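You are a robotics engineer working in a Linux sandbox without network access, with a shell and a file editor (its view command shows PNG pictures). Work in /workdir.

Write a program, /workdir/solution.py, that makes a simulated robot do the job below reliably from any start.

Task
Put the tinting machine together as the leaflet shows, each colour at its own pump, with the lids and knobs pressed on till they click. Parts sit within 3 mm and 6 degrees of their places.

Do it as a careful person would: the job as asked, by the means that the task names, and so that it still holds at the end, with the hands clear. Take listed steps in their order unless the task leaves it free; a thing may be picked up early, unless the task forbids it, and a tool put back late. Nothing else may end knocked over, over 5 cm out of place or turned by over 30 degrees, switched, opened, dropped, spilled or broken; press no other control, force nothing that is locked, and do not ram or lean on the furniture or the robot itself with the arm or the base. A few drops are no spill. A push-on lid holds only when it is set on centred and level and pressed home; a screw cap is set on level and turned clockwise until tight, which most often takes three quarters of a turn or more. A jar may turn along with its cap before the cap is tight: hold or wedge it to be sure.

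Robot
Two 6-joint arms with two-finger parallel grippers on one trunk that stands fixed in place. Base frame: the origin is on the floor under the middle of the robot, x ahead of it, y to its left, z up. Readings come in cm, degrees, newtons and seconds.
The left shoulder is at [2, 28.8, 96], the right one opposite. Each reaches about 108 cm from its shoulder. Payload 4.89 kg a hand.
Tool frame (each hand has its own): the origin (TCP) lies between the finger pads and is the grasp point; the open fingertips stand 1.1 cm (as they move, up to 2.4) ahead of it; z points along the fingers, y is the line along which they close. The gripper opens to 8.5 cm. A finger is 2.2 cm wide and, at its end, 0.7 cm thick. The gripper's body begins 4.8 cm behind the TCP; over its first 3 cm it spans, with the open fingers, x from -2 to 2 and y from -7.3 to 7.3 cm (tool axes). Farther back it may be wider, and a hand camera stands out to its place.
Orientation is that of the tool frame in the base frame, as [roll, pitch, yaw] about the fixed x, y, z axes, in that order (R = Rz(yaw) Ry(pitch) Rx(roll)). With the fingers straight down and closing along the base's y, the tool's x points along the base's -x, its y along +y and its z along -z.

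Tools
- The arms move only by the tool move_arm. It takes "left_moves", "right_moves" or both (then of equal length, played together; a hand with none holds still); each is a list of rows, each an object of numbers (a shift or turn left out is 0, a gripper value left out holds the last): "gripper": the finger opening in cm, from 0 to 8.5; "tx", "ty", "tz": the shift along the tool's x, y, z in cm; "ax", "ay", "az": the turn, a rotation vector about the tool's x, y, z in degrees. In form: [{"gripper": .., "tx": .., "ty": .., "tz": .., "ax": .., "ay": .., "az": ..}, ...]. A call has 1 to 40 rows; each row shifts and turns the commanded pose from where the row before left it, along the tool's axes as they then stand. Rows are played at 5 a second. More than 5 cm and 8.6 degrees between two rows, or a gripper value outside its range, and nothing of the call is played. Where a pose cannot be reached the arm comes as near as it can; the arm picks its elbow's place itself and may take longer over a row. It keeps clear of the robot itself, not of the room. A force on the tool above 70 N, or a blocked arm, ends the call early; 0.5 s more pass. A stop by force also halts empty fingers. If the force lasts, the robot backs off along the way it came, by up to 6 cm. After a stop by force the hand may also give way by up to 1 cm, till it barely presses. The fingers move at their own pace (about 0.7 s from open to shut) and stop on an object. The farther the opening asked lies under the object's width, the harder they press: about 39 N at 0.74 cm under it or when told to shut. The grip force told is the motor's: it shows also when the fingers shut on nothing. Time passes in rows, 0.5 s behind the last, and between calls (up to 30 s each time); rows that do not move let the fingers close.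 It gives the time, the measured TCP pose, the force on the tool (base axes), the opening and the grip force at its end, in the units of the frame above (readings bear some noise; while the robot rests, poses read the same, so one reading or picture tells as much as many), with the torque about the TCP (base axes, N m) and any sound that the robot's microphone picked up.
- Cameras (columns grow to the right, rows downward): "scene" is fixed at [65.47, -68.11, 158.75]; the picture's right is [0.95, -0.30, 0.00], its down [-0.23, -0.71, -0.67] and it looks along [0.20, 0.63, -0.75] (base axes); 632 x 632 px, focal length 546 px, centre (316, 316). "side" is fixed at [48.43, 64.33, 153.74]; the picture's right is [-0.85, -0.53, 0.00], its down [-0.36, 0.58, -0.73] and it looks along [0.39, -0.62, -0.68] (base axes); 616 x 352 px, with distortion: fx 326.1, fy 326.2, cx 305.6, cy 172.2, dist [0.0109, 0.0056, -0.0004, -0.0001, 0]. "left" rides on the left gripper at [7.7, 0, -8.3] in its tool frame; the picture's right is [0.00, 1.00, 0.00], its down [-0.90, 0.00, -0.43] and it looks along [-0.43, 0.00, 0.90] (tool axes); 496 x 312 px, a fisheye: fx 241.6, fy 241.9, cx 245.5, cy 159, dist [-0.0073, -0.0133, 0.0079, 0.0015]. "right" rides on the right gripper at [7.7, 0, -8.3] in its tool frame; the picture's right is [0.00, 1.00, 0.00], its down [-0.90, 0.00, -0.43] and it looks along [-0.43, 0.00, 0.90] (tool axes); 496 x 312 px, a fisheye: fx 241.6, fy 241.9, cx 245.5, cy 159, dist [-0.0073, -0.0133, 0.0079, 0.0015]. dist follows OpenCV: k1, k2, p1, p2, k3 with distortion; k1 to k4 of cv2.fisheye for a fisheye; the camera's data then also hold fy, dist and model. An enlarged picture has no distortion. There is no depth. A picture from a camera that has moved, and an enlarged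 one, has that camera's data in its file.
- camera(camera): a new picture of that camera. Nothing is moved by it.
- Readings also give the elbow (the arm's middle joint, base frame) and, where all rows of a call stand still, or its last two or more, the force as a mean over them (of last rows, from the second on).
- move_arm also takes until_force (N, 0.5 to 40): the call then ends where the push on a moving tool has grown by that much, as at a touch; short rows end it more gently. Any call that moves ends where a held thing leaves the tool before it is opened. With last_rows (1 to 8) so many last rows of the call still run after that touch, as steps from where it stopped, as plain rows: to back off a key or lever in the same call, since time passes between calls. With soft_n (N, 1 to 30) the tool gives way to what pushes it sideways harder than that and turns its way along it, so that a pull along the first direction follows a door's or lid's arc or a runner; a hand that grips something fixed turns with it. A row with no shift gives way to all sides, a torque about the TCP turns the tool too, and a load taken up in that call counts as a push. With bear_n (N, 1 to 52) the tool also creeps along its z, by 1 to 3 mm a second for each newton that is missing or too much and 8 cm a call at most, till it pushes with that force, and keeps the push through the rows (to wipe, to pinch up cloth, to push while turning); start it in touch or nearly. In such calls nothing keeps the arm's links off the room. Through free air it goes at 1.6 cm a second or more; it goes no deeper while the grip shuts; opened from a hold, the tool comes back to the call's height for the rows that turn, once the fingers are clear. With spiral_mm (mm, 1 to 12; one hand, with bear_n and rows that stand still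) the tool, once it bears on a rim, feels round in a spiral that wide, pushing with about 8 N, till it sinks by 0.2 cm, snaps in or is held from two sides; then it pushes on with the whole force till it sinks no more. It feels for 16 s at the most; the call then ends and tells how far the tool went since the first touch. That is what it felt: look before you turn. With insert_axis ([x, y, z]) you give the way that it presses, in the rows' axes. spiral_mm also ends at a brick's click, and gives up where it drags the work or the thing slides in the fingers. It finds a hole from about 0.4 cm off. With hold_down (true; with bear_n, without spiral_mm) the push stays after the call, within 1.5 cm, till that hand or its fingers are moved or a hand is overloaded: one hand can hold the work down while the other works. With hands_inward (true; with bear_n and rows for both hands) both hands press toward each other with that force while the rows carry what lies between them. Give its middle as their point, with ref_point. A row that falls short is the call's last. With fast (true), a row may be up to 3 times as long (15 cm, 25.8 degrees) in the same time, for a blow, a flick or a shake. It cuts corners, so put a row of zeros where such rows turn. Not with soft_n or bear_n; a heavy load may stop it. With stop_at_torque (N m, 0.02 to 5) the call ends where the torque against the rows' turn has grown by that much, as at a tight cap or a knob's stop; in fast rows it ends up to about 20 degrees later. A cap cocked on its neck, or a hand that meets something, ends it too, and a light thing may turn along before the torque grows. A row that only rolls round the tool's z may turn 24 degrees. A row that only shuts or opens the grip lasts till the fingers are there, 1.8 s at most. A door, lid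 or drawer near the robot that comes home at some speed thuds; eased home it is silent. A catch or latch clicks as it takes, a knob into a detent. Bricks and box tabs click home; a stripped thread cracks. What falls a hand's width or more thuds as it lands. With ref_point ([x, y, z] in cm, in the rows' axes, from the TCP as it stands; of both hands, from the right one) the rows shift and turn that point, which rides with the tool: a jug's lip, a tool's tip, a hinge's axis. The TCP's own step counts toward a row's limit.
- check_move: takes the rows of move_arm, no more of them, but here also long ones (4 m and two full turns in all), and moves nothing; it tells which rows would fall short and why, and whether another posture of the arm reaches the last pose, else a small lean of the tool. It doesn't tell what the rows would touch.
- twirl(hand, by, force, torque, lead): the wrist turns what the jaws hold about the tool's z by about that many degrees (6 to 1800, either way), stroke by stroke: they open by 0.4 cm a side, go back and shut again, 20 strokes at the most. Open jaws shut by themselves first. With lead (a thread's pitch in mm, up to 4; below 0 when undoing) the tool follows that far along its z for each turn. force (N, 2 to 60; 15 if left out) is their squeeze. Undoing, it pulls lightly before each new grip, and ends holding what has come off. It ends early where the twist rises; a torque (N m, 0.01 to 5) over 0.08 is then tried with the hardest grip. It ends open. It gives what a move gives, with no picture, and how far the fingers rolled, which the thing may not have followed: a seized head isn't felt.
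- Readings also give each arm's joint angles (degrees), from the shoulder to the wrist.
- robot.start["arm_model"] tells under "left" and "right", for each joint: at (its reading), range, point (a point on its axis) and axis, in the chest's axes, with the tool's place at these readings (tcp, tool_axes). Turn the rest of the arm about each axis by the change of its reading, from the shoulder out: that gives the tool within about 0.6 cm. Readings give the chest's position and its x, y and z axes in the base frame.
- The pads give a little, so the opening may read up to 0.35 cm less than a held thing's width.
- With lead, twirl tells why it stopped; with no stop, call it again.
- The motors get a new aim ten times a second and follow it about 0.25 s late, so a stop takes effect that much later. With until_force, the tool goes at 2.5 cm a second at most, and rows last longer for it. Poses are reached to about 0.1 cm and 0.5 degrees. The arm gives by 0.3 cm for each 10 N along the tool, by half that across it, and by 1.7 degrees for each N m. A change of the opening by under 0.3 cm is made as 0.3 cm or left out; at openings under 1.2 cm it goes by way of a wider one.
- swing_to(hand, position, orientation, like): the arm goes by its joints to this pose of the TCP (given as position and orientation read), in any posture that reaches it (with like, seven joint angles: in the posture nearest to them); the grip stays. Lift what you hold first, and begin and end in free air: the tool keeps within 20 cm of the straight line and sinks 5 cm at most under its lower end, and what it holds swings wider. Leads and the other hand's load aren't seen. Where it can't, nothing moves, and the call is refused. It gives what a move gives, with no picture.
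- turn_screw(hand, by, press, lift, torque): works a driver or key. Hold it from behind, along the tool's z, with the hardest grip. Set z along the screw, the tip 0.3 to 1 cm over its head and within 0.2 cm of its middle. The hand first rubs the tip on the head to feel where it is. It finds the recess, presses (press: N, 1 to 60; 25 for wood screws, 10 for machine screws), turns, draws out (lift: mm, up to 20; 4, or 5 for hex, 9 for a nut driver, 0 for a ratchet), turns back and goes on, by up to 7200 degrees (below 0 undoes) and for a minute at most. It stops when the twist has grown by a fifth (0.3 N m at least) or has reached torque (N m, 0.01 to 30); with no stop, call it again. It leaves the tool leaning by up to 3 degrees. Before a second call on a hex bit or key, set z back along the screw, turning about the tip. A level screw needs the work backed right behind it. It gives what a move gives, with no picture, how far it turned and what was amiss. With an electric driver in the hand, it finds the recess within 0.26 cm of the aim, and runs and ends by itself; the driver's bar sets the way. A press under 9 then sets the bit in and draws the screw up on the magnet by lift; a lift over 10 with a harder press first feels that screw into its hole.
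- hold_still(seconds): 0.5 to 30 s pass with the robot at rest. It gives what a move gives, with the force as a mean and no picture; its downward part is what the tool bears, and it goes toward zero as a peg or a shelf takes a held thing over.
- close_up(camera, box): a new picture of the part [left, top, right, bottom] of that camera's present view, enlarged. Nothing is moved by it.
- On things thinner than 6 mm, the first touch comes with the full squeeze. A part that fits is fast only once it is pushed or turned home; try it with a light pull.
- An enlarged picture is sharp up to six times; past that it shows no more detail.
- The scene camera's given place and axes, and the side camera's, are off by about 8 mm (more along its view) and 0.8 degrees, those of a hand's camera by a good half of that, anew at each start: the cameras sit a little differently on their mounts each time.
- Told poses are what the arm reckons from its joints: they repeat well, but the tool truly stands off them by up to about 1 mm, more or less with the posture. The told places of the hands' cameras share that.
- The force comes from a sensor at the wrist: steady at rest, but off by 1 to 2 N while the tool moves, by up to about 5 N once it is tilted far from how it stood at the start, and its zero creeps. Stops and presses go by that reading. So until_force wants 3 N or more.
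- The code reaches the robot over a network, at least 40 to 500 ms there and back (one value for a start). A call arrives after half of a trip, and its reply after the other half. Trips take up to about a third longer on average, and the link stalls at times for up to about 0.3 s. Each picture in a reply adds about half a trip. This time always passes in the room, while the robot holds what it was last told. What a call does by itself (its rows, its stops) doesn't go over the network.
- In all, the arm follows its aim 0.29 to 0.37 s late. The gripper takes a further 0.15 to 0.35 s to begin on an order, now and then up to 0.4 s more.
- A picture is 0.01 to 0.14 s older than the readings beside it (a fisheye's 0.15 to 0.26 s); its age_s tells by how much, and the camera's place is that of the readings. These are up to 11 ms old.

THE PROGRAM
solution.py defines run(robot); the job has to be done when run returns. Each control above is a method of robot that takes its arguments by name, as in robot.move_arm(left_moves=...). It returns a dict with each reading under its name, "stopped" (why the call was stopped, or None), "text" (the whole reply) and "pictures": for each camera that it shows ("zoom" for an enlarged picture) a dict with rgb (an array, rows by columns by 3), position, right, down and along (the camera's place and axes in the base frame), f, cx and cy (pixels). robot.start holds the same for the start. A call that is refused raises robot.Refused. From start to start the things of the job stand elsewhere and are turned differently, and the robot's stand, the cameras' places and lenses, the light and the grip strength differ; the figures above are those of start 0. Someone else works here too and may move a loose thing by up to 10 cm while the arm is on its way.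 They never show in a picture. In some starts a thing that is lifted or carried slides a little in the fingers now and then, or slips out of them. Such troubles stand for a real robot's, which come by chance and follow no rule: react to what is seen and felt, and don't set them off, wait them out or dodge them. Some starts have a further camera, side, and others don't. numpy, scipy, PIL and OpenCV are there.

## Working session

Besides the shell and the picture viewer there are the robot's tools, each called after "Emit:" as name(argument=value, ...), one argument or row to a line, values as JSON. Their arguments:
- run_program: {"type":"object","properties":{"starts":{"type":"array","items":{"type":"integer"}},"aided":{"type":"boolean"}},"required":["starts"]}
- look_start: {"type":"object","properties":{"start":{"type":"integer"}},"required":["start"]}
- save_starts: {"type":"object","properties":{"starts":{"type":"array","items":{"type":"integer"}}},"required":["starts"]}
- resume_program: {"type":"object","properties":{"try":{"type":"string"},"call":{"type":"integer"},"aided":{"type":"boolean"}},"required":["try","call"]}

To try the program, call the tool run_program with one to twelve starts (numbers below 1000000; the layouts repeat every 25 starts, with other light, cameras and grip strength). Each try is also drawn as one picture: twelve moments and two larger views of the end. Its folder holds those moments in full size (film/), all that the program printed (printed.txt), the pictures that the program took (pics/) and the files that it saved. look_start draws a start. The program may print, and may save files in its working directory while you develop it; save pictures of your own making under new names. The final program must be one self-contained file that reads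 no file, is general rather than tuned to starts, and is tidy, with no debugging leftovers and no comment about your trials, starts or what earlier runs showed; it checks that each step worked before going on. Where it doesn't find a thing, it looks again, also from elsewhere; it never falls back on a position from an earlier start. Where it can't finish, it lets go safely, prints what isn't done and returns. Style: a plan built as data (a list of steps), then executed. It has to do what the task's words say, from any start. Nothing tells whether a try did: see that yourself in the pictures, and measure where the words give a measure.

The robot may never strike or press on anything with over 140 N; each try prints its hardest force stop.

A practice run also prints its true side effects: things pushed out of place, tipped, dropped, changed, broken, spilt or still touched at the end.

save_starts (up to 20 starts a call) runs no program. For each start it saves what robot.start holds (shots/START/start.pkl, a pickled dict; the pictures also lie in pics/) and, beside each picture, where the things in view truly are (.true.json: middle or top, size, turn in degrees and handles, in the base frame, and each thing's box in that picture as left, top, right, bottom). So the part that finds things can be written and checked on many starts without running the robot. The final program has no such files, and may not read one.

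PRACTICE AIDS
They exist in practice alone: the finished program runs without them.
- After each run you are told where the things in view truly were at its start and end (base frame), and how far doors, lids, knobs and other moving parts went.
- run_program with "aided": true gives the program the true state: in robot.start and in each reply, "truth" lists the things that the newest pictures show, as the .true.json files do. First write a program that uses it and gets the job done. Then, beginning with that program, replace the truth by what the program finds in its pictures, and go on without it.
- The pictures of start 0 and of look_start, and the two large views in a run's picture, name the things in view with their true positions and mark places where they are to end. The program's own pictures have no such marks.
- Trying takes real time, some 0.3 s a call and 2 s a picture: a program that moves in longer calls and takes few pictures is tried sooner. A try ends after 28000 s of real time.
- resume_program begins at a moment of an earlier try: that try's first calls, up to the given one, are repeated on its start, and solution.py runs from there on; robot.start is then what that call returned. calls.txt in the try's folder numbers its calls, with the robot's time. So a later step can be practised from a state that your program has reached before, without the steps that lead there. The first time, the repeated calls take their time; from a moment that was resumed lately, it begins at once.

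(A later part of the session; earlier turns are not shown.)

```bash
cd /workdir; cat dev/p1_math.py; cat dev/p2_shapes.py
```

```text
"""Assembles the tinting machine: canisters, paddles, lids, knobs, plungers.

Lengths are in cm, angles in degrees, forces in N. A pose is a 4 x 4 matrix in the base frame.
Every part's own frame has its origin in the middle of its foot and z along its axis.
"""
import itertools
from dataclasses import dataclass, field

import cv2
import numpy as np
from scipy import ndimage
from scipy.spatial.transform import Rotation

UP = np.array([0.0, 0.0, 1.0])
SIDES = ("left", "right")
COLOURS = ("red", "yellow", "blue")


class Trouble(Exception):
    """A step did not work out as planned."""


# ------------------------------------------------------------------ geometry

def unit(v):
    v = np.asarray(v, float)
    return v / np.maximum(np.linalg.norm(v, axis=-1, keepdims=True), 1e-9)


def turn(vector):
    """Rotation matrix of a rotation vector in degrees."""
    return Rotation.from_rotvec(vector, degrees=True).as_matrix()


def turn_vector(matrix):
    return Rotation.from_matrix(matrix).as_rotvec(degrees=True)


def angle_between(a, b):
    return np.degrees(np.arccos(np.clip(np.sum(unit(a) * unit(b), -1), -1, 1)))


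def heading(degrees):
    a = np.radians(degrees)
    return np.stack([np.cos(a), np.sin(a), np.zeros_like(a)], -1)


def frame(position=(0, 0, 0), axes=np.eye(3)):
    shape = np.broadcast_shapes(np.shape(position)[:-1], np.shape(axes)[:-2])
    pose = np.zeros(shape + (4, 4))
    pose[..., :3, :3], pose[..., :3, 3], pose[..., 3, 3] = axes, position, 1
    return pose


def axes_from(z, x):
    """Right-handed axes with the given z, and x as near to the given one as can be."""
    z, x = np.broadcast_arrays(unit(z), x)
    y = unit(np.cross(z, x))
    return np.stack([np.cross(y, z), y, z], -1)


def inverse(pose):
    return np.linalg.inv(pose)


def apply(pose, points):
    return np.asarray(points, float) @ np.swapaxes(pose[..., :3, :3], -1, -2) + (
        pose[..., None, :3, 3] if pose.ndim > 2 else pose[:3, 3])


def shifted(pose, shift):
    moved = pose.copy()
    moved[..., :3, 3] += shift
    return moved


def gap(a, b):
    """Distance and angle between two poses."""
    return np.linalg.norm(a[:3, 3] - b[:3, 3]), np.linalg.norm(turn_vector(a[:3, :3].T @ b[:3, :3]))


def straight(a, b, count):
    """Poses on the straight way from a (left out) to b."""
    t = np.linspace(0, 1, count + 1)[1:, None]
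    spin = turn_vector(a[:3, :3].T @ b[:3, :3])
    return frame(a[:3, 3] + t * (b[:3, 3] - a[:3, 3]), a[:3, :3] @ turn(t * spin))


def leaning(azimuth, lean):
    """Tool axes that point down, leaned toward the azimuth; the camera is on the side behind."""
    azimuth, lean = np.broadcast_arrays(np.asarray(azimuth, float), np.radians(lean))
    ahead, lean = heading(azimuth), lean[..., None]
    return axes_from(ahead * np.sin(lean) - UP * np.cos(lean), -ahead * np.cos(lean) - UP * np.sin(lean))


# ------------------------------------------------------------------ solids

@dataclass
class Lines:
    """Samples along the edges of a solid, as seen from one eye point."""
    points: np.ndarray
    along: np.ndarray     # the edge's direction
    out: np.ndarray       # a direction that leads out of the solid
    strong: np.ndarray    # an outline or a change of paint, not just a crease
    paint: np.ndarray     # the paint inside an outline, else ""

    def __getitem__(self, keep):
        return Lines(*(column[keep] for column in vars(self).values()))

    @staticmethod
    def join(pieces):
        return Lines(*map(np.concatenate, zip(*(vars(piece).values() for piece in pieces))))


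class Lathe:
    """A solid of revolution. Its profile is rows of (r, z, paint of the face that follows)."""

    def __init__(self, profile, at=(0, 0, 0), seen=True):
        self.at, self.seen = np.array(at, float), seen
        self.rz = np.array([row[:2] for row in profile], float)
        self.paint = np.array([row[2] for row in profile[:-1]])
        self.step = np.diff(self.rz, axis=0)
        self.length = np.linalg.norm(self.step, axis=1)
        self.normal = unit(self.step[:, ::-1] * [1, -1])
        corners = np.flatnonzero(self.rz[1:-1, 0] > 0) + 1
        counts = np.clip(np.round(self.rz[corners, 0] * 12 + 18).astype(int), 0, 48)
        self.corner = np.repeat(corners, counts)
        self.corner_way = heading(np.concatenate([np.arange(n) * 360 / n for n in counts]))
        sides = np.flatnonzero(np.abs(self.step[:, 1]) > 0.2)
        counts = np.ceil(self.length[sides] / 0.31).astype(int)
        self.side = np.repeat(sides, counts)
        self.side_part = np.concatenate([[]] + [(np.arange(n) + 0.5) / n for n in counts])

    def _spin(self, rz, way):
        return rz[:, :1] * way + rz[:, 1:] * UP

    def lines(self, eye):
        eye, k, way = eye - self.at, self.corner, self.corner_way
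        points = self._spin(self.rz[k], way)
        normals = [self._spin(self.normal[k + d], way) for d in (-1, 0)]
        before, after = (np.sum(n * (eye - points), 1) > 0 for n in normals)
        outline = before != after
        strong = outline | (self.paint[k - 1] != self.paint[k])
        paint = np.where(outline, self.paint[np.where(before, k - 1, k)], "")
        pieces = [Lines(points + self.at, np.cross(UP, way), unit(sum(normals)), strong, paint)[before | after]]
        k = self.side
        rz, normal = self.rz[k] + self.side_part[:, None] * self.step[k], self.normal[k]
        cosine = (rz[:, 0] - normal[:, 1] * (eye[2] - rz[:, 1]) / normal[:, 0]) / max(np.hypot(*eye[:2]), 1e-6)
        for sign in (-1, 1):
            way = heading(np.degrees(np.arctan2(eye[1], eye[0]) + sign * np.arccos(np.clip(cosine, -1, 1))))
            pieces.append(Lines(self._spin(rz, way) + self.at, unit(self._spin(self.step[k], way)),
                                self._spin(normal, way), np.ones(len(k), bool), self.paint[k])
                          [(np.abs(cosine) < 1) & (normal[:, 0] > 0)])
        return Lines.join(pieces)

    def hides(self, points, eye):
        """Whether the solid lies between the points and the eye."""
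        p, d = (points - self.at)[:, None], (eye - points)[:, None]
        (r, z), (dr, dz) = self.rz[:-1].T, self.step.T
        dz = np.where(np.abs(dz) < 1e-3, 1e-3, dz)
        r0, r1 = r + (p[..., 2] - z) * dr / dz, d[..., 2] * dr / dz
        a = d[..., 0] ** 2 + d[..., 1] ** 2 - r1 ** 2
        b = p[..., 0] * d[..., 0] + p[..., 1] * d[..., 1] - r0 * r1
        square = b * b - a * (p[..., 0] ** 2 + p[..., 1] ** 2 - r0 ** 2)
        hidden = np.zeros(len(points), bool)
        for sign in (-1, 1):
            t = (sign * np.sqrt(np.maximum(square, 0)) - b) / np.where(a == 0, 1e-9, a)
            part = (p[..., 2] + t * d[..., 2] - z) / dz
            hidden |= np.any((square > 0) & (t > 0) & (t < 1) & (part >= 0) & (part <= 1), 1)
        return hidden

    def skin(self, spacing):
        """Points spread over the surface, their normals and their paints."""
        area = 2 * np.pi * (self.rz[:-1, 0] + self.step[:, 0] / 2) * self.length
        n = np.arange(int(area.sum() / spacing ** 2) + 4) + 0.5
        place = np.interp(n / len(n) * area.sum(), np.r_[0, np.cumsum(area)], np.arange(len(self.rz)))
        k, way = place.astype(int), heading(n * 137.508)
        rz = self.rz[k] + (place - k)[:, None] * self.step[k]
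        return self._spin(rz, way) + self.at, self._spin(self.normal[k], way), self.paint[k]

    def corners(self):
        return np.concatenate([self._spin(self.rz, way) + self.at for way in heading(np.arange(0, 360, 22.5))])

    def distance(self, points):
        """Distance from the profile, taken as filled up to the axis; below zero inside."""
        p = points - self.at
        r, z = np.hypot(p[..., 0], p[..., 1])[..., None], p[..., 2:]
        sides = np.flatnonzero(self.step[:, 1] > 0)
        low, high = self.rz[sides], self.rz[sides + 1]
        radial = r - np.maximum(low[:, 0], high[:, 0])
        axial = np.maximum(low[:, 1] - z, z - high[:, 1])
        outside = np.hypot(np.maximum(radial, 0), np.maximum(axial, 0))
        return (outside + np.minimum(np.maximum(radial, axial), 0)).min(-1)


class Prism:
    """A convex outline in the x-z plane, counterclockwise, drawn out along y and then placed."""

    def __init__(self, outline, half, paint, pose=np.eye(4), seen=True):
        self.paint, self.seen = paint, seen
        ring = np.insert(np.array(outline, float), 1, 0, axis=1)
        n, side = len(ring), np.array([0, half, 0.0])
        self.vertices = apply(pose, np.r_[ring - side, ring + side])
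        normals = np.r_[unit(np.cross([0, 1, 0], np.roll(ring, -1, 0) - ring)), [[0, -1, 0], [0, 1, 0]]]
        self.normal = normals @ pose[:3, :3].T
        self.level = (self.vertices @ self.normal.T).max(0)
        edges = np.array([row for k in range(n) for row in (
            (k, (k + 1) % n, k, n), (n + k, n + (k + 1) % n, k, n + 1), (k, n + k, (k - 1) % n, k))])
        start, step = self.vertices[edges[:, 0]], self.vertices[edges[:, 1]] - self.vertices[edges[:, 0]]
        counts = np.round(np.linalg.norm(step, axis=1) ** 0.8 / 0.41).astype(int)
        k = np.repeat(np.arange(len(edges)), counts)
        part = np.concatenate([(np.arange(c) + 0.5) / max(c, 1) for c in counts])
        self.points, self.along, self.faces = start[k] + part[:, None] * step[k], unit(step[k]), edges[k, 2:]

    def lines(self, eye):
        facing = (self.normal @ eye > self.level)[self.faces]
        outline = facing[:, 0] != facing[:, 1]
        return Lines(self.points, self.along, unit(self.normal[self.faces].sum(1)), outline,
                     np.where(outline, self.paint, ""))[facing.any(1)]

    def hides(self, points, eye):
        room, rate = self.level - points @ self.normal.T, (eye - points) @ self.normal.T
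        t = room / np.where(rate == 0, 1e-9, rate)
        return np.where(rate < 0, t, 0).max(1).clip(0) < np.where(rate >= 0, t, 1).min(1).clip(None, 1)

    def skin(self, spacing):
        low, high = self.vertices.min(0), self.vertices.max(0)
        counts = np.ceil((high - low) / spacing).astype(int)
        grid = low + (np.indices(counts).reshape(3, -1).T + 0.5) / counts * (high - low)
        depth = self.level - grid @ self.normal.T
        point, face = np.nonzero((depth < spacing * 0.7) & (depth.min(1, keepdims=True) > 0))
        return (grid[point] + depth[point, face, None] * self.normal[face], self.normal[face],
                np.full(len(face), self.paint))

    def corners(self):
        return self.vertices

    def distance(self, points):
        return (points @ self.normal.T - self.level).max(-1)


def box(x, y, z, paint="", seen=False):
    """A block given by its ranges along the three axes."""
    outline = [(x[0], z[0]), (x[1], z[0]), (x[1], z[1]), (x[0], z[1])]
    return Prism(outline, (y[1] - y[0]) / 2, paint, frame([0, (y[0] + y[1]) / 2, 0]), seen)


class Shape:
    """A rigid thing made of solids."""

    def __init__(self, solids, spacing=0.6):
        self.solids = solids
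        self.corners = np.concatenate([solid.corners() for solid in solids])
        self.middle = (self.corners.min(0) + self.corners.max(0)) / 2
        self.radius = np.linalg.norm(self.corners - self.middle, axis=1).max()
        self.height = self.corners[:, 2].max()
        self.skin, self.normals, self.paints = map(np.concatenate, zip(*(s.skin(spacing) for s in solids)))

    def hides(self, points, eye):
        ray = unit(eye - points)
        near = np.linalg.norm(np.cross(self.middle - points, ray), axis=1) < self.radius
        hidden = np.zeros(len(points), bool)
        if near.any():
            hidden[near] = np.any([solid.hides(points[near], eye) for solid in self.solids], 0)
        return hidden

    def lines(self, eye):
        lines = Lines.join([solid.lines(eye) for solid in self.solids if solid.seen])
        return lines[~self.hides(lines.points + 0.015 * lines.out + 0.05 * unit(eye - lines.points), eye)]

    def distance(self, points):
        return np.min([solid.distance(points) for solid in self.solids], 0)


def canister_shape(colour):
    return Shape([Lathe([(r, z, colour) for r, z in (
        (0, 0), (2.46, 0), (2.6, 0.14), (2.6, 7.3), (2.52, 7.6), (2.39, 7.6), (2.28, 7.5), (2.28, 0.3), (0, 0.3))])],
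        spacing=1.1)


def paddle_shape(_):
    fin = [(-1.91, 0), (1.91, 0), (2.16, 0.3), (2.16, 4.0), (0, 5.29), (-2.16, 4.0), (-2.16, 0.3)]
    shaft = Lathe([(r, z, "white") for r, z in ((0, 0), (0.38, 0), (0.38, 9.45), (0.26, 9.7), (0, 9.7))])
    return Shape([shaft] + [Prism(fin, 0.14, "white", frame(axes=turn(UP * a))) for a in (0, 90)], spacing=0.7)


def lid_shape(_):
    return Shape([Lathe([(r, z, "black") for r, z in (
        (1.5, 0.9), (2.63, 0.9), (2.63, 0), (2.94, 0), (2.94, 1.1), (2.86, 1.2), (0.89, 1.2), (0.8, 1.5),
        (0.47, 1.5), (0.47, 0.9), (1.5, 0.9))])], spacing=0.8)


def knob_shape(_):
    return Shape([Lathe([(r, z, "grey") for r, z in (
        (0, 1.2), (0.42, 1.2), (0.42, 0.1), (0.52, 0), (0.8, 0), (0.8, 0.4), (1.3, 0.56), (1.3, 1.66),
        (1.15, 1.8), (0, 1.8))])], spacing=0.45)


def plunger_shape(colour):
    return Shape([Lathe([
        (0, 0, "white"), (0.47, 0, "white"), (0.64, 0.15, "white"), (0.64, 0.52, "black"), (0.64, 0.69, "white"),
        (0.64, 1.12, "black"), (0.64, 1.28, "white"), (0.64, 5, colour), (1.19, 5, colour), (1.19, 6.3, colour),
        (1.01, 6.6, colour), (0, 6.6, colour)])], spacing=0.5)


STATIONS = (-9.0, 0.0, 9.0)
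DECK, RING_Y, PUMP_Y, PUMP_TOP = 2.62, 2.58, -3.8, 8.22


def dot_place(x):
    return np.array([x + 2.9, -4.0, DECK])


def machine_shape(colours):
    solids = [box((-14, 14), (-6.2, 6.2), (0.3, DECK), "white")]
    for x, colour in zip(STATIONS, colours):
        ring = ((2.9, 0), (3.08, 0), (3.08, 1.1), (2.99, 1.18), (2.79, 1.18), (2.66, 1.0), (2.66, 0), (2.9, 0))
        solids += [
            Lathe([(r, z, "black") for r, z in ring], (x, RING_Y, DECK)),
            Lathe([(0, 0, "steel"), (1.4, 0, "steel"), (1.4, 0.2, "steel"), (1.1, 0.35, "steel"), (1.1, 3.6, colour),
                   (1.1, 4.77, "steel"), (1.1, 5.6, "steel"), (0.77, 5.6, "steel"), (0.65, 5.47, "black"),
                   (0.65, 0.5, "black"), (0, 0.5, "black")], (x, PUMP_Y, DECK)),
            Lathe([(0, 0, "white"), (0.87, 0, colour), (0, 0.02, colour)], dot_place(x)),
            box((x - 0.35, x + 0.35), (-7.5, PUMP_Y), (DECK + 0.3, DECK + 1.7), "steel"),
            box((x - 0.4, x + 0.4), (PUMP_Y, RING_Y - 3), (DECK, DECK + 0.8), "black")]
    return Shape(solids, spacing=1.2)


TRAY_HALF, TRAY_THICKNESS, SOCKETS = np.array([11.2, 40.0]), 0.9, (-20, -28, -36)


def tray_shape(_):
    """The board that the parts come on; its origin is in the middle of its top."""
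    socket = [(0, 0, "wood"), (1.39, 0, "wood"), (1.39, 1.5, "wood"), (0.72, 1.5, "black"), (0.72, 0.05, "black"),
              (0, 0.05, "black")]
    board = box(TRAY_HALF[0] * np.array([-1, 1]), TRAY_HALF[1] * np.array([-1, 1]), (-TRAY_THICKNESS, 0), "wood", True)
    return Shape([board] + [Lathe(socket, (-0.2, y, 0)) for y in SOCKETS], spacing=3)
```

```bash
cd /workdir; cat dev/p3_view.py; cat dev/p4_arm.py
```

```text
# ------------------------------------------------------------------ pictures

def fingertip(width):
    """How far the fingertips stand ahead of the TCP at this opening."""
    return np.sqrt(32.6 - (width / 2 - 0.51) ** 2) - 3.21


def hand_solids(width):
    """Fingers, knuckles and palm in the tool frame, a little oversize: what blocks the hand's camera."""
    half, tip, solids = width / 2, fingertip(width), [box((-2.1, 2.1), (-4.2, 4.2), (-10, -4.7))]
    for sign in (-1, 1):
        solids.append(box((-1.2, 1.2), sorted([sign * (half + 0.02), sign * (half + 1.4)]), (tip - 4, tip + 0.15)))
        solids.append(box((-2, 2), sorted([sign * min(half, 1.5), sign * (half + 3.8)]), (-8, tip - 3.8)))
    return solids


def ramp(x, zero, one):
    return np.clip((x - zero) / (one - zero), 0, 1)


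class View:
    """An undistorted picture from a hand's camera."""

    def __init__(self, picture, tool, width, mount):
        self.rgb, self.tool, self.mount = picture["rgb"], tool, mount
        self.f, self.centre = picture["f"], np.array([picture["cx"], picture["cy"]]) - 0.5
        self.size = np.array(self.rgb.shape[1::-1])
        self.fingers, self.layers = hand_solids(width), {}

    @property
    def pose(self):
        return self.tool @ self.mount.pose

    def project(self, points):
        p = (points - self.pose[:3, 3]) @ self.pose[:3, :3]
        return self.centre + self.f * p[..., :2] / np.maximum(p[..., 2:], 0.1)

    def rays(self, pixels):
        p = (np.asarray(pixels, float) - self.centre) / self.f
        return np.concatenate([p, np.ones_like(p[..., :1])], -1) @ self.pose[:3, :3].T

    def shows(self, points, others=()):
        """Whether points lie in the picture, and behind neither the fingers nor the other things."""
        pixels, eye = self.project(points), self.pose[:3, 3]
        shown = np.all((pixels > 3) & (pixels < self.size - 4), -1)
        for solids, pose in [(self.fingers, self.tool)] + [([o.shape], o.pose) for o in others]:
            back = inverse(pose)
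            for solid in solids:
                shown[shown] = ~solid.hides(apply(back, points[shown]), apply(back, eye))
        return shown

    def blurred(self, level):
        if level not in self.layers:
            self.layers[level] = cv2.GaussianBlur(self.rgb.astype(np.float32), (0, 0), 0.8 * 2 ** level)
        return self.layers[level]

    def paint(self, name):
        return np.ones(self.rgb.shape[:2],np.float32)


def sample(image, pixels):
    """Bilinear samples of an image at pixels of any array shape."""
    flat = pixels.reshape(-1, 2).astype(np.float32)
    padded = np.resize(flat, (len(flat) // 1024 + 1, 1024, 2))
    values = cv2.remap(image, padded, None, cv2.INTER_LINEAR, borderMode=cv2.BORDER_REPLICATE)
    return values.reshape(-1, *image.shape[2:])[:len(flat)].reshape(pixels.shape[:-1] + image.shape[2:])


@dataclass
class Match:
    """How the edges in a picture lie against those of a model."""
    points: np.ndarray    # in the base frame
    pull: np.ndarray      # unit direction across the edge and the line of sight
    offset: np.ndarray    # how far along it the picture's edge lies, in cm
    weight: np.ndarray
    strong: np.ndarray
    noise: np.ndarray     # the uncertainty of the offset, in cm

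    def normal_equations(self, about):
        """For a small shift and turn (radians) of the model, in the axes of the pose `about`."""
        jacobian = np.c_[self.pull @ about[:3, :3], np.cross(self.points - about[:3, 3], self.pull) @ about[:3, :3]]
        weight = self.weight * np.where(self.strong, 1, 0.5) / self.noise ** 2 / np.sqrt(len(self.weight) + 20)
        return jacobian.T @ (jacobian * weight[:, None]), jacobian.T @ (weight * self.offset)


def match(view, shape, pose, reach, others=()):
    """Looks for each visible edge of the model within about `reach` cm of where it should be."""
    camera = view.pose
    lines = shape.lines(apply(inverse(pose), camera[:3, 3]))
    lines = lines[view.shows(apply(pose, lines.points + 0.03 * lines.out), others)]
    points, along, out = apply(pose, lines.points), lines.along @ pose[:3, :3].T, lines.out @ pose[:3, :3].T
    if len(points) < 8:
        return None
    pull = unit(np.cross(along, points - camera[:3, 3]))
    pull *= np.where(np.sum(pull * out, 1) < 0, -1, 1)[:, None]
    pixels = view.project(points)
    tangent = unit(view.project(points + 0.01 * along) - pixels)
    normal = tangent[:, ::-1] * [1, -1]
    scale = np.sum((view.project(points + 0.01 * pull) - pixels) * normal, 1) / 0.01
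    normal, scale = normal * np.sign(scale)[:, None], np.abs(scale) + 1e-6
    sigma = max(reach * np.median(scale), 1.0)
    level = int(np.clip(np.floor(np.log2(max(sigma / 3, np.median(scale) / 45))), 0, 3))
    stride, count = 2 ** level, int(2.5 * sigma / 2 ** level) + 3
    steps = np.arange(-count, count + 1.0) * stride
    line = pixels[:, None] + steps[:, None] * normal[:, None]
    strips = [sample(view.blurred(level), line + k * stride * tangent[:, None]) for k in (-1.5, 0, 1.5)]
    profile = sum(strips) / 3
    light = profile.mean(2)[:, 1:-1] + 30
    across = np.linalg.norm(profile[:, 2:] - profile[:, :-2], axis=2) / light
    askew = np.linalg.norm(strips[2] - strips[0], axis=2)[:, 2:-2] / light[:, 1:-1] / 1.5
    a, b, c = across[:, :-2], across[:, 1:-1], across[:, 2:]
    place = steps[2:-2] + stride * np.clip(0.5 * (a - c) / np.minimum(a - 2 * b + c, -1e-6), -0.5, 0.5)
    strength = np.where((b > a) & (b >= c), b * b / (b * b + 0.12 ** 2 + 4 * askew ** 2), 0)
    for name in set(lines.paint) - {""}:
        rows = lines.paint == name
        strength[rows] *= 0.35 + 0.65 * sample(view.paint(name), line[rows, :-4])
    vote = strength * np.exp(-0.5 * (place / sigma) ** 2)
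    sharp = vote ** 2
    return Match(points, pull, (sharp * place).sum(1) / (sharp.sum(1) + 1e-9) / scale, vote.max(1),
                 lines.strong, np.hypot(0.35 / scale, 0.008))


def nudged(pose, step):
    return pose @ frame(step[:3], turn(np.degrees(step[3:])))


def departure(pose, prior):
    offset = inverse(prior) @ pose
    return np.r_[offset[:3, 3], np.radians(turn_vector(offset[:3, :3]))]


# ------------------------------------------------------------------ arms

class Chain:
    """Closed-form kinematics of one arm, with lengths from the robot's own model."""

    def __init__(self, start, side):
        model, used = start["arm_model"][side], [0, 1, 3, 4, 5, 6]
        point, axis = np.array(model["point"])[used], np.array(model["axis"])[used]
        self.limits = np.array(model["range"])[used] + [7, -7]
        self.limits[2, 0] += 9
        self.limits[4] = 25, 155
        self.base = point[0] + start["chest position"]
        self.mirror = np.array([1.0, np.sign(axis[0, 2]), 1.0])
        self.upper, self.fore = (np.linalg.norm(np.cross(point[k + 1] - point[k], axis[1])) for k in (1, 2))
        self.offsets = np.abs((point[1:5] - point[0]) @ axis[1])
        self.wrist = abs((point[5] - point[4]) @ axis[4])
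        self.tool = np.linalg.norm(np.cross(np.array(model["tcp"]) - point[4], axis[4]))

    def _links(self, q):
        q = np.radians(np.moveaxis(q, -1, 0))[..., None]
        out = heading(np.degrees(q[0, ..., 0]))
        across = np.cross(UP, out)

        def way(a):
            return out * np.sin(a) + UP * np.cos(a)

        pitch = q[1] + q[2] - q[3] + np.pi / 2
        elbow = self.upper * way(q[1])
        wrist = elbow + self.fore * way(q[1] + q[2])
        z = np.cos(q[4]) * across + np.sin(q[4]) * way(pitch + np.pi / 2)
        x = -way(pitch) * np.cos(q[5]) - np.cross(z, way(pitch)) * np.sin(q[5])
        return across, elbow, wrist, way(pitch), x, z

    def pose(self, q):
        across, _, wrist, link, x, z = self._links(q)
        tcp = wrist + self.offsets[3] * across + self.wrist * link + self.tool * z
        return frame(self.base + tcp * self.mirror, axes_from(z * self.mirror, x * self.mirror))

    def balls(self, q):
        """Centres and radii of balls that fill the forearm and the wrist."""
        across, elbow, wrist, link, _, z = self._links(q)
        second = wrist + self.offsets[3] * across
        third = second + self.wrist * link
        centres = [elbow + t * (wrist - elbow) for t in np.linspace(0.1, 1, 9)]
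        centres += [wrist + t * across for t in (-2, 3, 8)] + [second + t * link for t in (-2, 1.5, 5)]
        centres += [third + t * z for t in (-2.5, 1, 4.5, 8, 11.5)]
        return self.base + np.stack(centres, -2) * self.mirror, np.array([5.0] * 15 + [4.4] * 5)

    def joints(self, pose):
        """Joint angles for poses, and whether they lie well inside the arm's ranges."""
        x, z = pose[..., :3, 0] * self.mirror, pose[..., :3, 2] * self.mirror
        centre = (pose[..., :3, 3] - self.base) * self.mirror - self.tool * z
        span = np.maximum(np.hypot(centre[..., 0], centre[..., 1]), self.offsets[3])
        q0 = np.arctan2(centre[..., 1], centre[..., 0]) - np.arcsin(self.offsets[3] / span)
        out = heading(np.degrees(q0))
        q4 = np.arccos(np.clip(np.sum(z * np.cross(UP, out), -1), -1, 1))
        pitch = np.arctan2(np.sum(z * out, -1), z[..., 2]) % (2 * np.pi) - np.pi / 2
        link = out * np.sin(pitch)[..., None] + UP * np.cos(pitch)[..., None]
        wrist = centre - self.wrist * link
        r, h = np.sum(wrist * out, -1), wrist[..., 2]
        bend = (r * r + h * h - self.upper ** 2 - self.fore ** 2) / (2 * self.upper * self.fore)
        q2 = np.arccos(np.clip(bend, -1, 1))
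        q1 = np.arctan2(r, h) - np.arctan2(self.fore * np.sin(q2), self.upper + self.fore * np.cos(q2))
        q5 = np.arctan2(-np.sum(x * np.cross(z, link), -1), -np.sum(x * link, -1))
        q = np.degrees(np.stack([q0, q1, q2, q1 + q2 + np.pi / 2 - pitch, q4, q5], -1))
        return q, np.all((q > self.limits[:, 0]) & (q < self.limits[:, 1]), -1)

    def sweep(self, a, b):
        """Poses from a (left out) to b with the joints turning evenly, one row apart."""
        qa, qb = self.joints(a)[0], self.joints(b)[0]
        for count in itertools.count(1):
            poses = self.pose(np.linspace(qa, qb, count + 1))
            steps = inverse(poses[:-1]) @ poses[1:]
            if (np.linalg.norm(steps[:, :3, 3], axis=1).max() < 4.5 and np.abs(qb - qa).max() < 12 * count
                    and np.linalg.norm(turn_vector(steps[:, :3, :3]), axis=1).max() < 8):
                poses[-1] = b
                return poses[1:]
```

```bash
cd /workdir; cat dev/fitdims.py; cat dev/survey0.py; cat dev/t4.py; cat tab.py
```

```text
import sys,pickle,json,time
for f in ('p1_math','p2_shapes','dims','p3_view'): exec(open(f'dev/{f}.py').read())
sys.path.insert(0,'.'); from tab import truth; from lm import sheet
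np.set_printoptions(precision=3,suppress=True,linewidth=200)
MOUNT=frame([7.7,0,-8.3],np.array([[0,1,0],[-.9023,0,-.4311],[-.4311,0,.9023]]).T)
MOUNT[:3,:3]=axes_from(MOUNT[:3,2],MOUNT[:3,0])
class Mt:
    def __init__(s): s.pose=MOUNT.copy()
def tool_of(l,cam=False):
    if cam: return frame(l['position'],axes_from(l['along'],l['right']))@inverse(MOUNT)
    if 'tool' in l: return l['tool']
    r=l['read'];h=l['cam'];return frame(r[h+'_position'],Rotation.from_euler('xyz',r[h+'_orientation'],degrees=True).as_matrix())
def overlay(v,items,up=1):
    im=cv2.resize(v.rgb,None,fx=up,fy=up,interpolation=cv2.INTER_CUBIC)
    for shape,pose in items:
        l=shape.lines(apply(inverse(pose),v.pose[:3,3])); p=apply(pose,l.points); ok=v.shows(p)
        for q,s in zip(v.project(p[ok]),l.strong[ok]):
            q=(q+.5)*up-.5; cv2.circle(im,(int(q[0]*16),int(q[1]*16)),10,(0,255,0) if s else (255,0,255),-1,cv2.LINE_AA,4)
    return im
def bundle(objs,views,mounts,free,reaches,vn=(0.02,0.03),verbose=True):
    """objs: dict(kind,c,pose,views idx,prior sig). free: list of (kind,key). per-view pose slack vn"""
    base=[v.tool.copy() for v in views]; D0={k:dict(v) for k,v in D.items()}
    no=len(objs)*6; nm=12; nv=len(views)*6; N=no+nm+nv+len(free); hs=list(SIDES)
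    for reach in reaches:
        Hm=np.zeros((N,N)); g=np.zeros(N); sc=[]; res=[]
        for i,o in enumerate(objs):
            mk=globals()[o['kind']]; sh=mk(D[o['kind']],o['c']); o['shape']=sh
            fr=[(j,k) for j,(kd,k) in enumerate(free) if kd==o['kind']]
            pert={j:mk(dict(D[o['kind']],**{k:D[o['kind']][k]+1e-3}),o['c']) for j,k in fr}
            for vi in o['views']:
                v=views[vi]; m=match(v,sh,o['pose'],reach*o.get('rs',1))
                if m is None: continue
                def J(ab): return np.c_[m.pull@ab[:3,:3],np.cross(m.points-ab[:3,3],m.pull)@ab[:3,:3]]
                A=np.zeros((len(m.points),N)); A[:,6*i:6*i+6]=J(o['pose']); h=hs.index(v.side)
                A[:,no+6*h:no+6*h+6]=-J(v.pose); A[:,no+nm+6*vi:no+nm+6*vi+6]=-J(v.tool)
                eye=apply(inverse(o['pose']),v.pose[:3,3])
                if fr:
                    from scipy.spatial import cKDTree
                    for j,k in fr:
                        P=apply(o['pose'],Lines.join([s.lines(eye) for s in pert[j].solids if s.seen]).points)
                        dd,ii=cKDTree(P).query(m.points); A[:,no+nm+nv+j]=np.where(dd<.006,np.sum((P[ii]-m.points)*m.pull,1)/1e-3,0)
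                w=m.weight*np.where(m.strong,1,.5)/m.noise**2/np.sqrt(len(m.weight)+20)
                Hm+=A.T@(A*w[:,None]); g+=A.T@(w*m.offset); sc.append(m.weight[m.strong].mean()); res.append(np.sqrt(np.sum(m.weight*m.offset**2)/m.weight.sum()))
            s=np.array(o['sig']); ix=np.arange(6*i,6*i+6); Hm[ix,ix]+=1/s**2; g[ix]-=departure(o['pose'],o['prior'])/s**2
        for h in range(2):
            s=np.r_[[.4]*3,[.008]*3]; ix=np.arange(no+6*h,no+6*h+6); Hm[ix,ix]+=1/s**2; g[ix]-=departure(mounts[hs[h]].pose,MOUNT)/s**2
        for vi,v in enumerate(views):
            s=np.r_[[vn[0]]*3,[np.radians(vn[1])]*3]; ix=np.arange(no+nm+6*vi,no+nm+6*vi+6); Hm[ix,ix]+=1/s**2; g[ix]-=departure(v.tool,base[vi])/s**2
        for j,(kd,k) in enumerate(free):
            ix=no+nm+nv+j; Hm[ix,ix]+=1/.1**2; g[ix]-=(D[kd][k]-D0[kd][k])/.1**2
        x=np.linalg.solve(Hm,g)
        for i,o in enumerate(objs): o['pose']=nudged(o['pose'],x[6*i:6*i+6])
        for h in range(2): mounts[hs[h]].pose=nudged(mounts[hs[h]].pose,x[no+6*h:no+6*h+6])
        for vi,v in enumerate(views): v.tool=nudged(v.tool,x[no+nm+6*vi:no+nm+6*vi+6])
        for j,(kd,k) in enumerate(free): D[kd][k]+=x[no+nm+nv+j]
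    dep=np.array([departure(v.tool,b) for v,b in zip(views,base)])
    if verbose: print('score',np.mean(sc).round(3),'res',np.mean(res).round(4),'view slack rms',np.sqrt((dep[:,:3]**2).mean()).round(4),np.degrees(np.sqrt((dep[:,3:]**2).mean())).round(4))
    for v,b in zip(views,base): v.fit=v.tool; v.tool=b
def load(run,cam=False,keep=lambda l:True):
    L=[l for l in pickle.load(open(run+'/log.pkl','rb')) if keep(l)]; mounts={h:Mt() for h in SIDES}; views=[]
    for l in L:
        v=View(l,tool_of(l,cam),8.5,mounts[l['cam']]); v.side=l['cam']; v.tag=l['tag']; views.append(v)
    return views,mounts
def mobj(s,views):
    t=[t for t in truth(s%25) if 'machine' in t['name']][0]; R=turn([0,0,t['yaw']]); P=frame(np.array(t['centre'])+R@[0,.6,-4.1],R)
    return dict(kind='machine',c=None,pose=P,prior=P,views=views,sig=[.3,.3,.05,.003,.003,.02])
def machine(d,c): return machine_shape(COLOURS)
import pickle,time
MOUNT=frame([7.7,0,-8.3],np.array([[0,1,0],[-.9023,0,-.4311],[-.4311,0,.9023]]).T)
class H:
    def __init__(s,robot,side):
        s.robot,s.side,s.chain=robot,side,Chain(robot.start,side); s.note(robot.start); s.log=[]
    def note(s,r):
        s.r=r; s.pose=frame(r[s.side+'_position'],Rotation.from_euler('xyz',r[s.side+'_orientation'],degrees=True).as_matrix())
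    def go(s,T):
        P=np.concatenate([s.pose[None],s.chain.sweep(s.pose,T)]); st=inverse(P[:-1])@P[1:]
        rows=[dict(zip(('tx','ty','tz','ax','ay','az'),map(float,np.r_[t[:3,3],turn_vector(t[:3,:3])]))) for t in st]
        rows+=[{}]*2
        for i in range(0,len(rows),40): s.note(s.robot.move_arm(**{s.side+'_moves':rows[i:i+40]}))
        return gap(s.pose,T)
    def zoom(s,p,half):
        q=apply(inverse(s.pose@MOUNT),p); r=np.hypot(q[0],q[1]); uv=np.array([245.5,159])+241.6*np.arctan2(r,q[2])*q[:2]/r; w=241.6*np.radians(half)
        box=[int(max(0,uv[0]-w)),int(max(0,uv[1]-w*.6)),int(min(496,uv[0]+w)),int(min(312,uv[1]+w*.6))]
        pic=s.robot.close_up(camera=s.side,box=box)['pictures']['zoom']
        return dict(pic,cam=s.side,tool=s.pose.copy(),box=box,width=s.r[s.side+'_gripper_width'])
    def look(s,cam,target,half,yaws=(0,)):
        for back in np.arange(0,20,2.):
          for yaw in yaws:
            for lean in (0,8,16,24):
                R=leaning(yaw,lean); c=np.array(cam,float)-[back,0,0]; T=frame(c-R@MOUNT[:3,3],R)
                if s.chain.joints(T)[1]:
                    e=s.go(T); v=s.zoom(target,half); v['err']=e; return v
def run(robot):
    t0=time.time(); L=[]
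    hs={k:H(robot,k) for k in SIDES}; l,r=hs['left'],hs['right']
    T=robot.start['truth']; M=np.array([t for t in T if 'machine' in t['name']][0]['centre']); M[2]=82
    l.go(frame([45,50,115],leaning(0,0)))
    L.append(dict(r.look([62,0,122],[77,0,82],36),tag='wide'))
    def station(h,dy,dx): L.append(dict(h.look([M[0]+dx,M[1]+dy,116],M+[2,dy,0],32),tag='survey'))
    def close(h):
        sg=1 if h is r else -1
        for d,yaw in (([-4,-10*sg,24],50*sg),([-7,0,24],0),([-5,8*sg,22],-40*sg)):
            L.append(dict(h.look(M+d,M,32,(yaw,)),tag='machine'))
    close(r)
    for dy,dx in ((2,3),(-10,-6),(-21,3),(-32,-6),(-43,3),(-52,-6)): station(r,dy,dx)
    r.go(frame([45,-50,115],leaning(0,0)))
    for dy,dx in ((45,-6),(35,3),(24,-6),(13,3)): station(l,dy,dx)
    close(l)
    pickle.dump(L,open('log.pkl','wb'))
exec(open('dev/fitdims.py').read())
import glob
S={}; 
for run in sorted(glob.glob('runs/00[67]_*')):
    s=int(run.split('start')[1])
    views,mounts=load(run); o=mobj(s,[i for i,v in enumerate(views) if v.tag=='machine'])
    bundle([o],views,mounts,[],[.6,.5,.4,.3,.3,.2,.2,.15,.1,.05,.05],verbose=False)
    objs=[(o['shape'],o['pose'],'M')]
    for t in truth(s%25):
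        k=[k for k in ('paddle','plunger','knob','lid','canister') if k in t['name']]
        if not k or t['tilt']>1: continue
        k=k[0]; R=turn([0,0,t['yaw']]); objs.append((globals()[k+'_shape'](t['name'].split()[0]),frame(np.array(t['centre'])-R@[0,0,t['size'][2]/2],R),k))
    W={h:[] for h in SIDES}; loc={}
    for v in views:
        for sh,P,k in objs:
            eye=apply(inverse(P),v.pose[:3,3]); ok=(np.sum(unit(eye-sh.skin)*sh.normals,1)>.45)&~sh.hides(sh.skin+.03*sh.normals,eye)
            p=apply(P,sh.skin); ok&=v.shows(p); c=sample(v.blurred(0),v.project(p))
            for name in set(sh.paints[ok]):
                m=ok&(sh.paints==name); loc.setdefault((v.side,k,name),[]).append(c[m])
        M=o['pose'][:3,3]; M=np.array([[t for t in truth(s%25) if 'lid' in t['name']][2]['centre'][0]+6,M[1],80.9]) if s in (2,6,10,24) else M
        rng=np.random.default_rng(0)
        for name,xs in (('wood',(-10,9)),('tarp',(17,28))):
            p=np.c_[M[0]+rng.uniform(*xs,800),M[1]+rng.uniform(-55,50,800),np.full(800,80.5)]; p=p[v.shows(p)&((np.abs(p[:,1]-M[1])>17)|(name=='tarp'))]
            loc.setdefault((v.side,'bg',name),[]).append(sample(v.blurred(0),v.project(p)))
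    ws={h:np.median(np.concatenate(loc[h,'M','white']),0) for h in SIDES}
    print(s,departure(o['pose'],o['prior'])[:3].round(2),[w.round() for w in ws.values()],np.median(np.concatenate(loc['right','bg','wood']),0).round(),[departure(m.pose,MOUNT)[:3].round(2) for m in mounts.values()])
    for (h,k,name),c in loc.items():
        if k=='M' or k=='plunger' and name=='black': continue
        S.setdefault(name if name!='white' else k,[]).append(np.concatenate(c)/ws[h]*ws[h].mean())
pickle.dump(S,open('dev/cols.pkl','wb'))
im=np.full((600,1500,3),255,np.uint8)
col=dict(wood=(200,130,60),tarp=(0,200,255),red=(255,0,0),yellow=(220,200,0),blue=(0,0,255),black=(0,0,0),grey=(120,120,120),paddle=(0,180,0),plunger=(255,0,255))
for k in col:
    c=np.concatenate(S[k]); c=c[np.random.permutation(len(c))[:2500]]+8
    a=np.log(c[:,0]/c[:,1]); b=np.log(c[:,2]/c[:,1])
    for x,y,l in zip(a,b,c.max(1)):
        cv2.circle(im,(int(375+x*240),int(280-y*240)),1,col[k],-1); cv2.circle(im,(int(1125+(x-y)*200),int(590-l*2.2)),1,col[k],-1)
for g in np.arange(-1.5,1.6,.5): cv2.line(im,(int(375+g*240),0),(int(375+g*240),599),(200,200,200)); cv2.line(im,(0,int(280-g*240)),(750,int(280-g*240)),(200,200,200)); cv2.line(im,(int(1125+g*200),0),(int(1125+g*200),599),(200,200,200))
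sheet([im],'pics/m1.png',1)
import json,glob,pickle,sys
def truth(s):
    T=[]
    for f in sorted(glob.glob(f'shots/{s}/pics/*.true.json')):
        for t in json.load(open(f))['things']:
            if not any(u['name']==t['name'] and u['centre']==t['centre'] for u in T): T.append(t)
    return T
if __name__=='__main__':
  for s in list(range(27))+[50]:
    T=truth(s)
    st=pickle.load(open(f'shots/{s}/start.pkl','rb'))
    m=[t for t in T if t['name']=='tinting machine'][0]
    print(s,len(T),list(st['pictures']),'M',m['centre'],m['yaw'],m['tilt'],m['size'],'chest',st['chest position'], st['left_position'],st['right_position'])
    print('     ',[(t['name'][-9:],t['centre'],t['tilt']) for t in T if t['tilt']>2])
```

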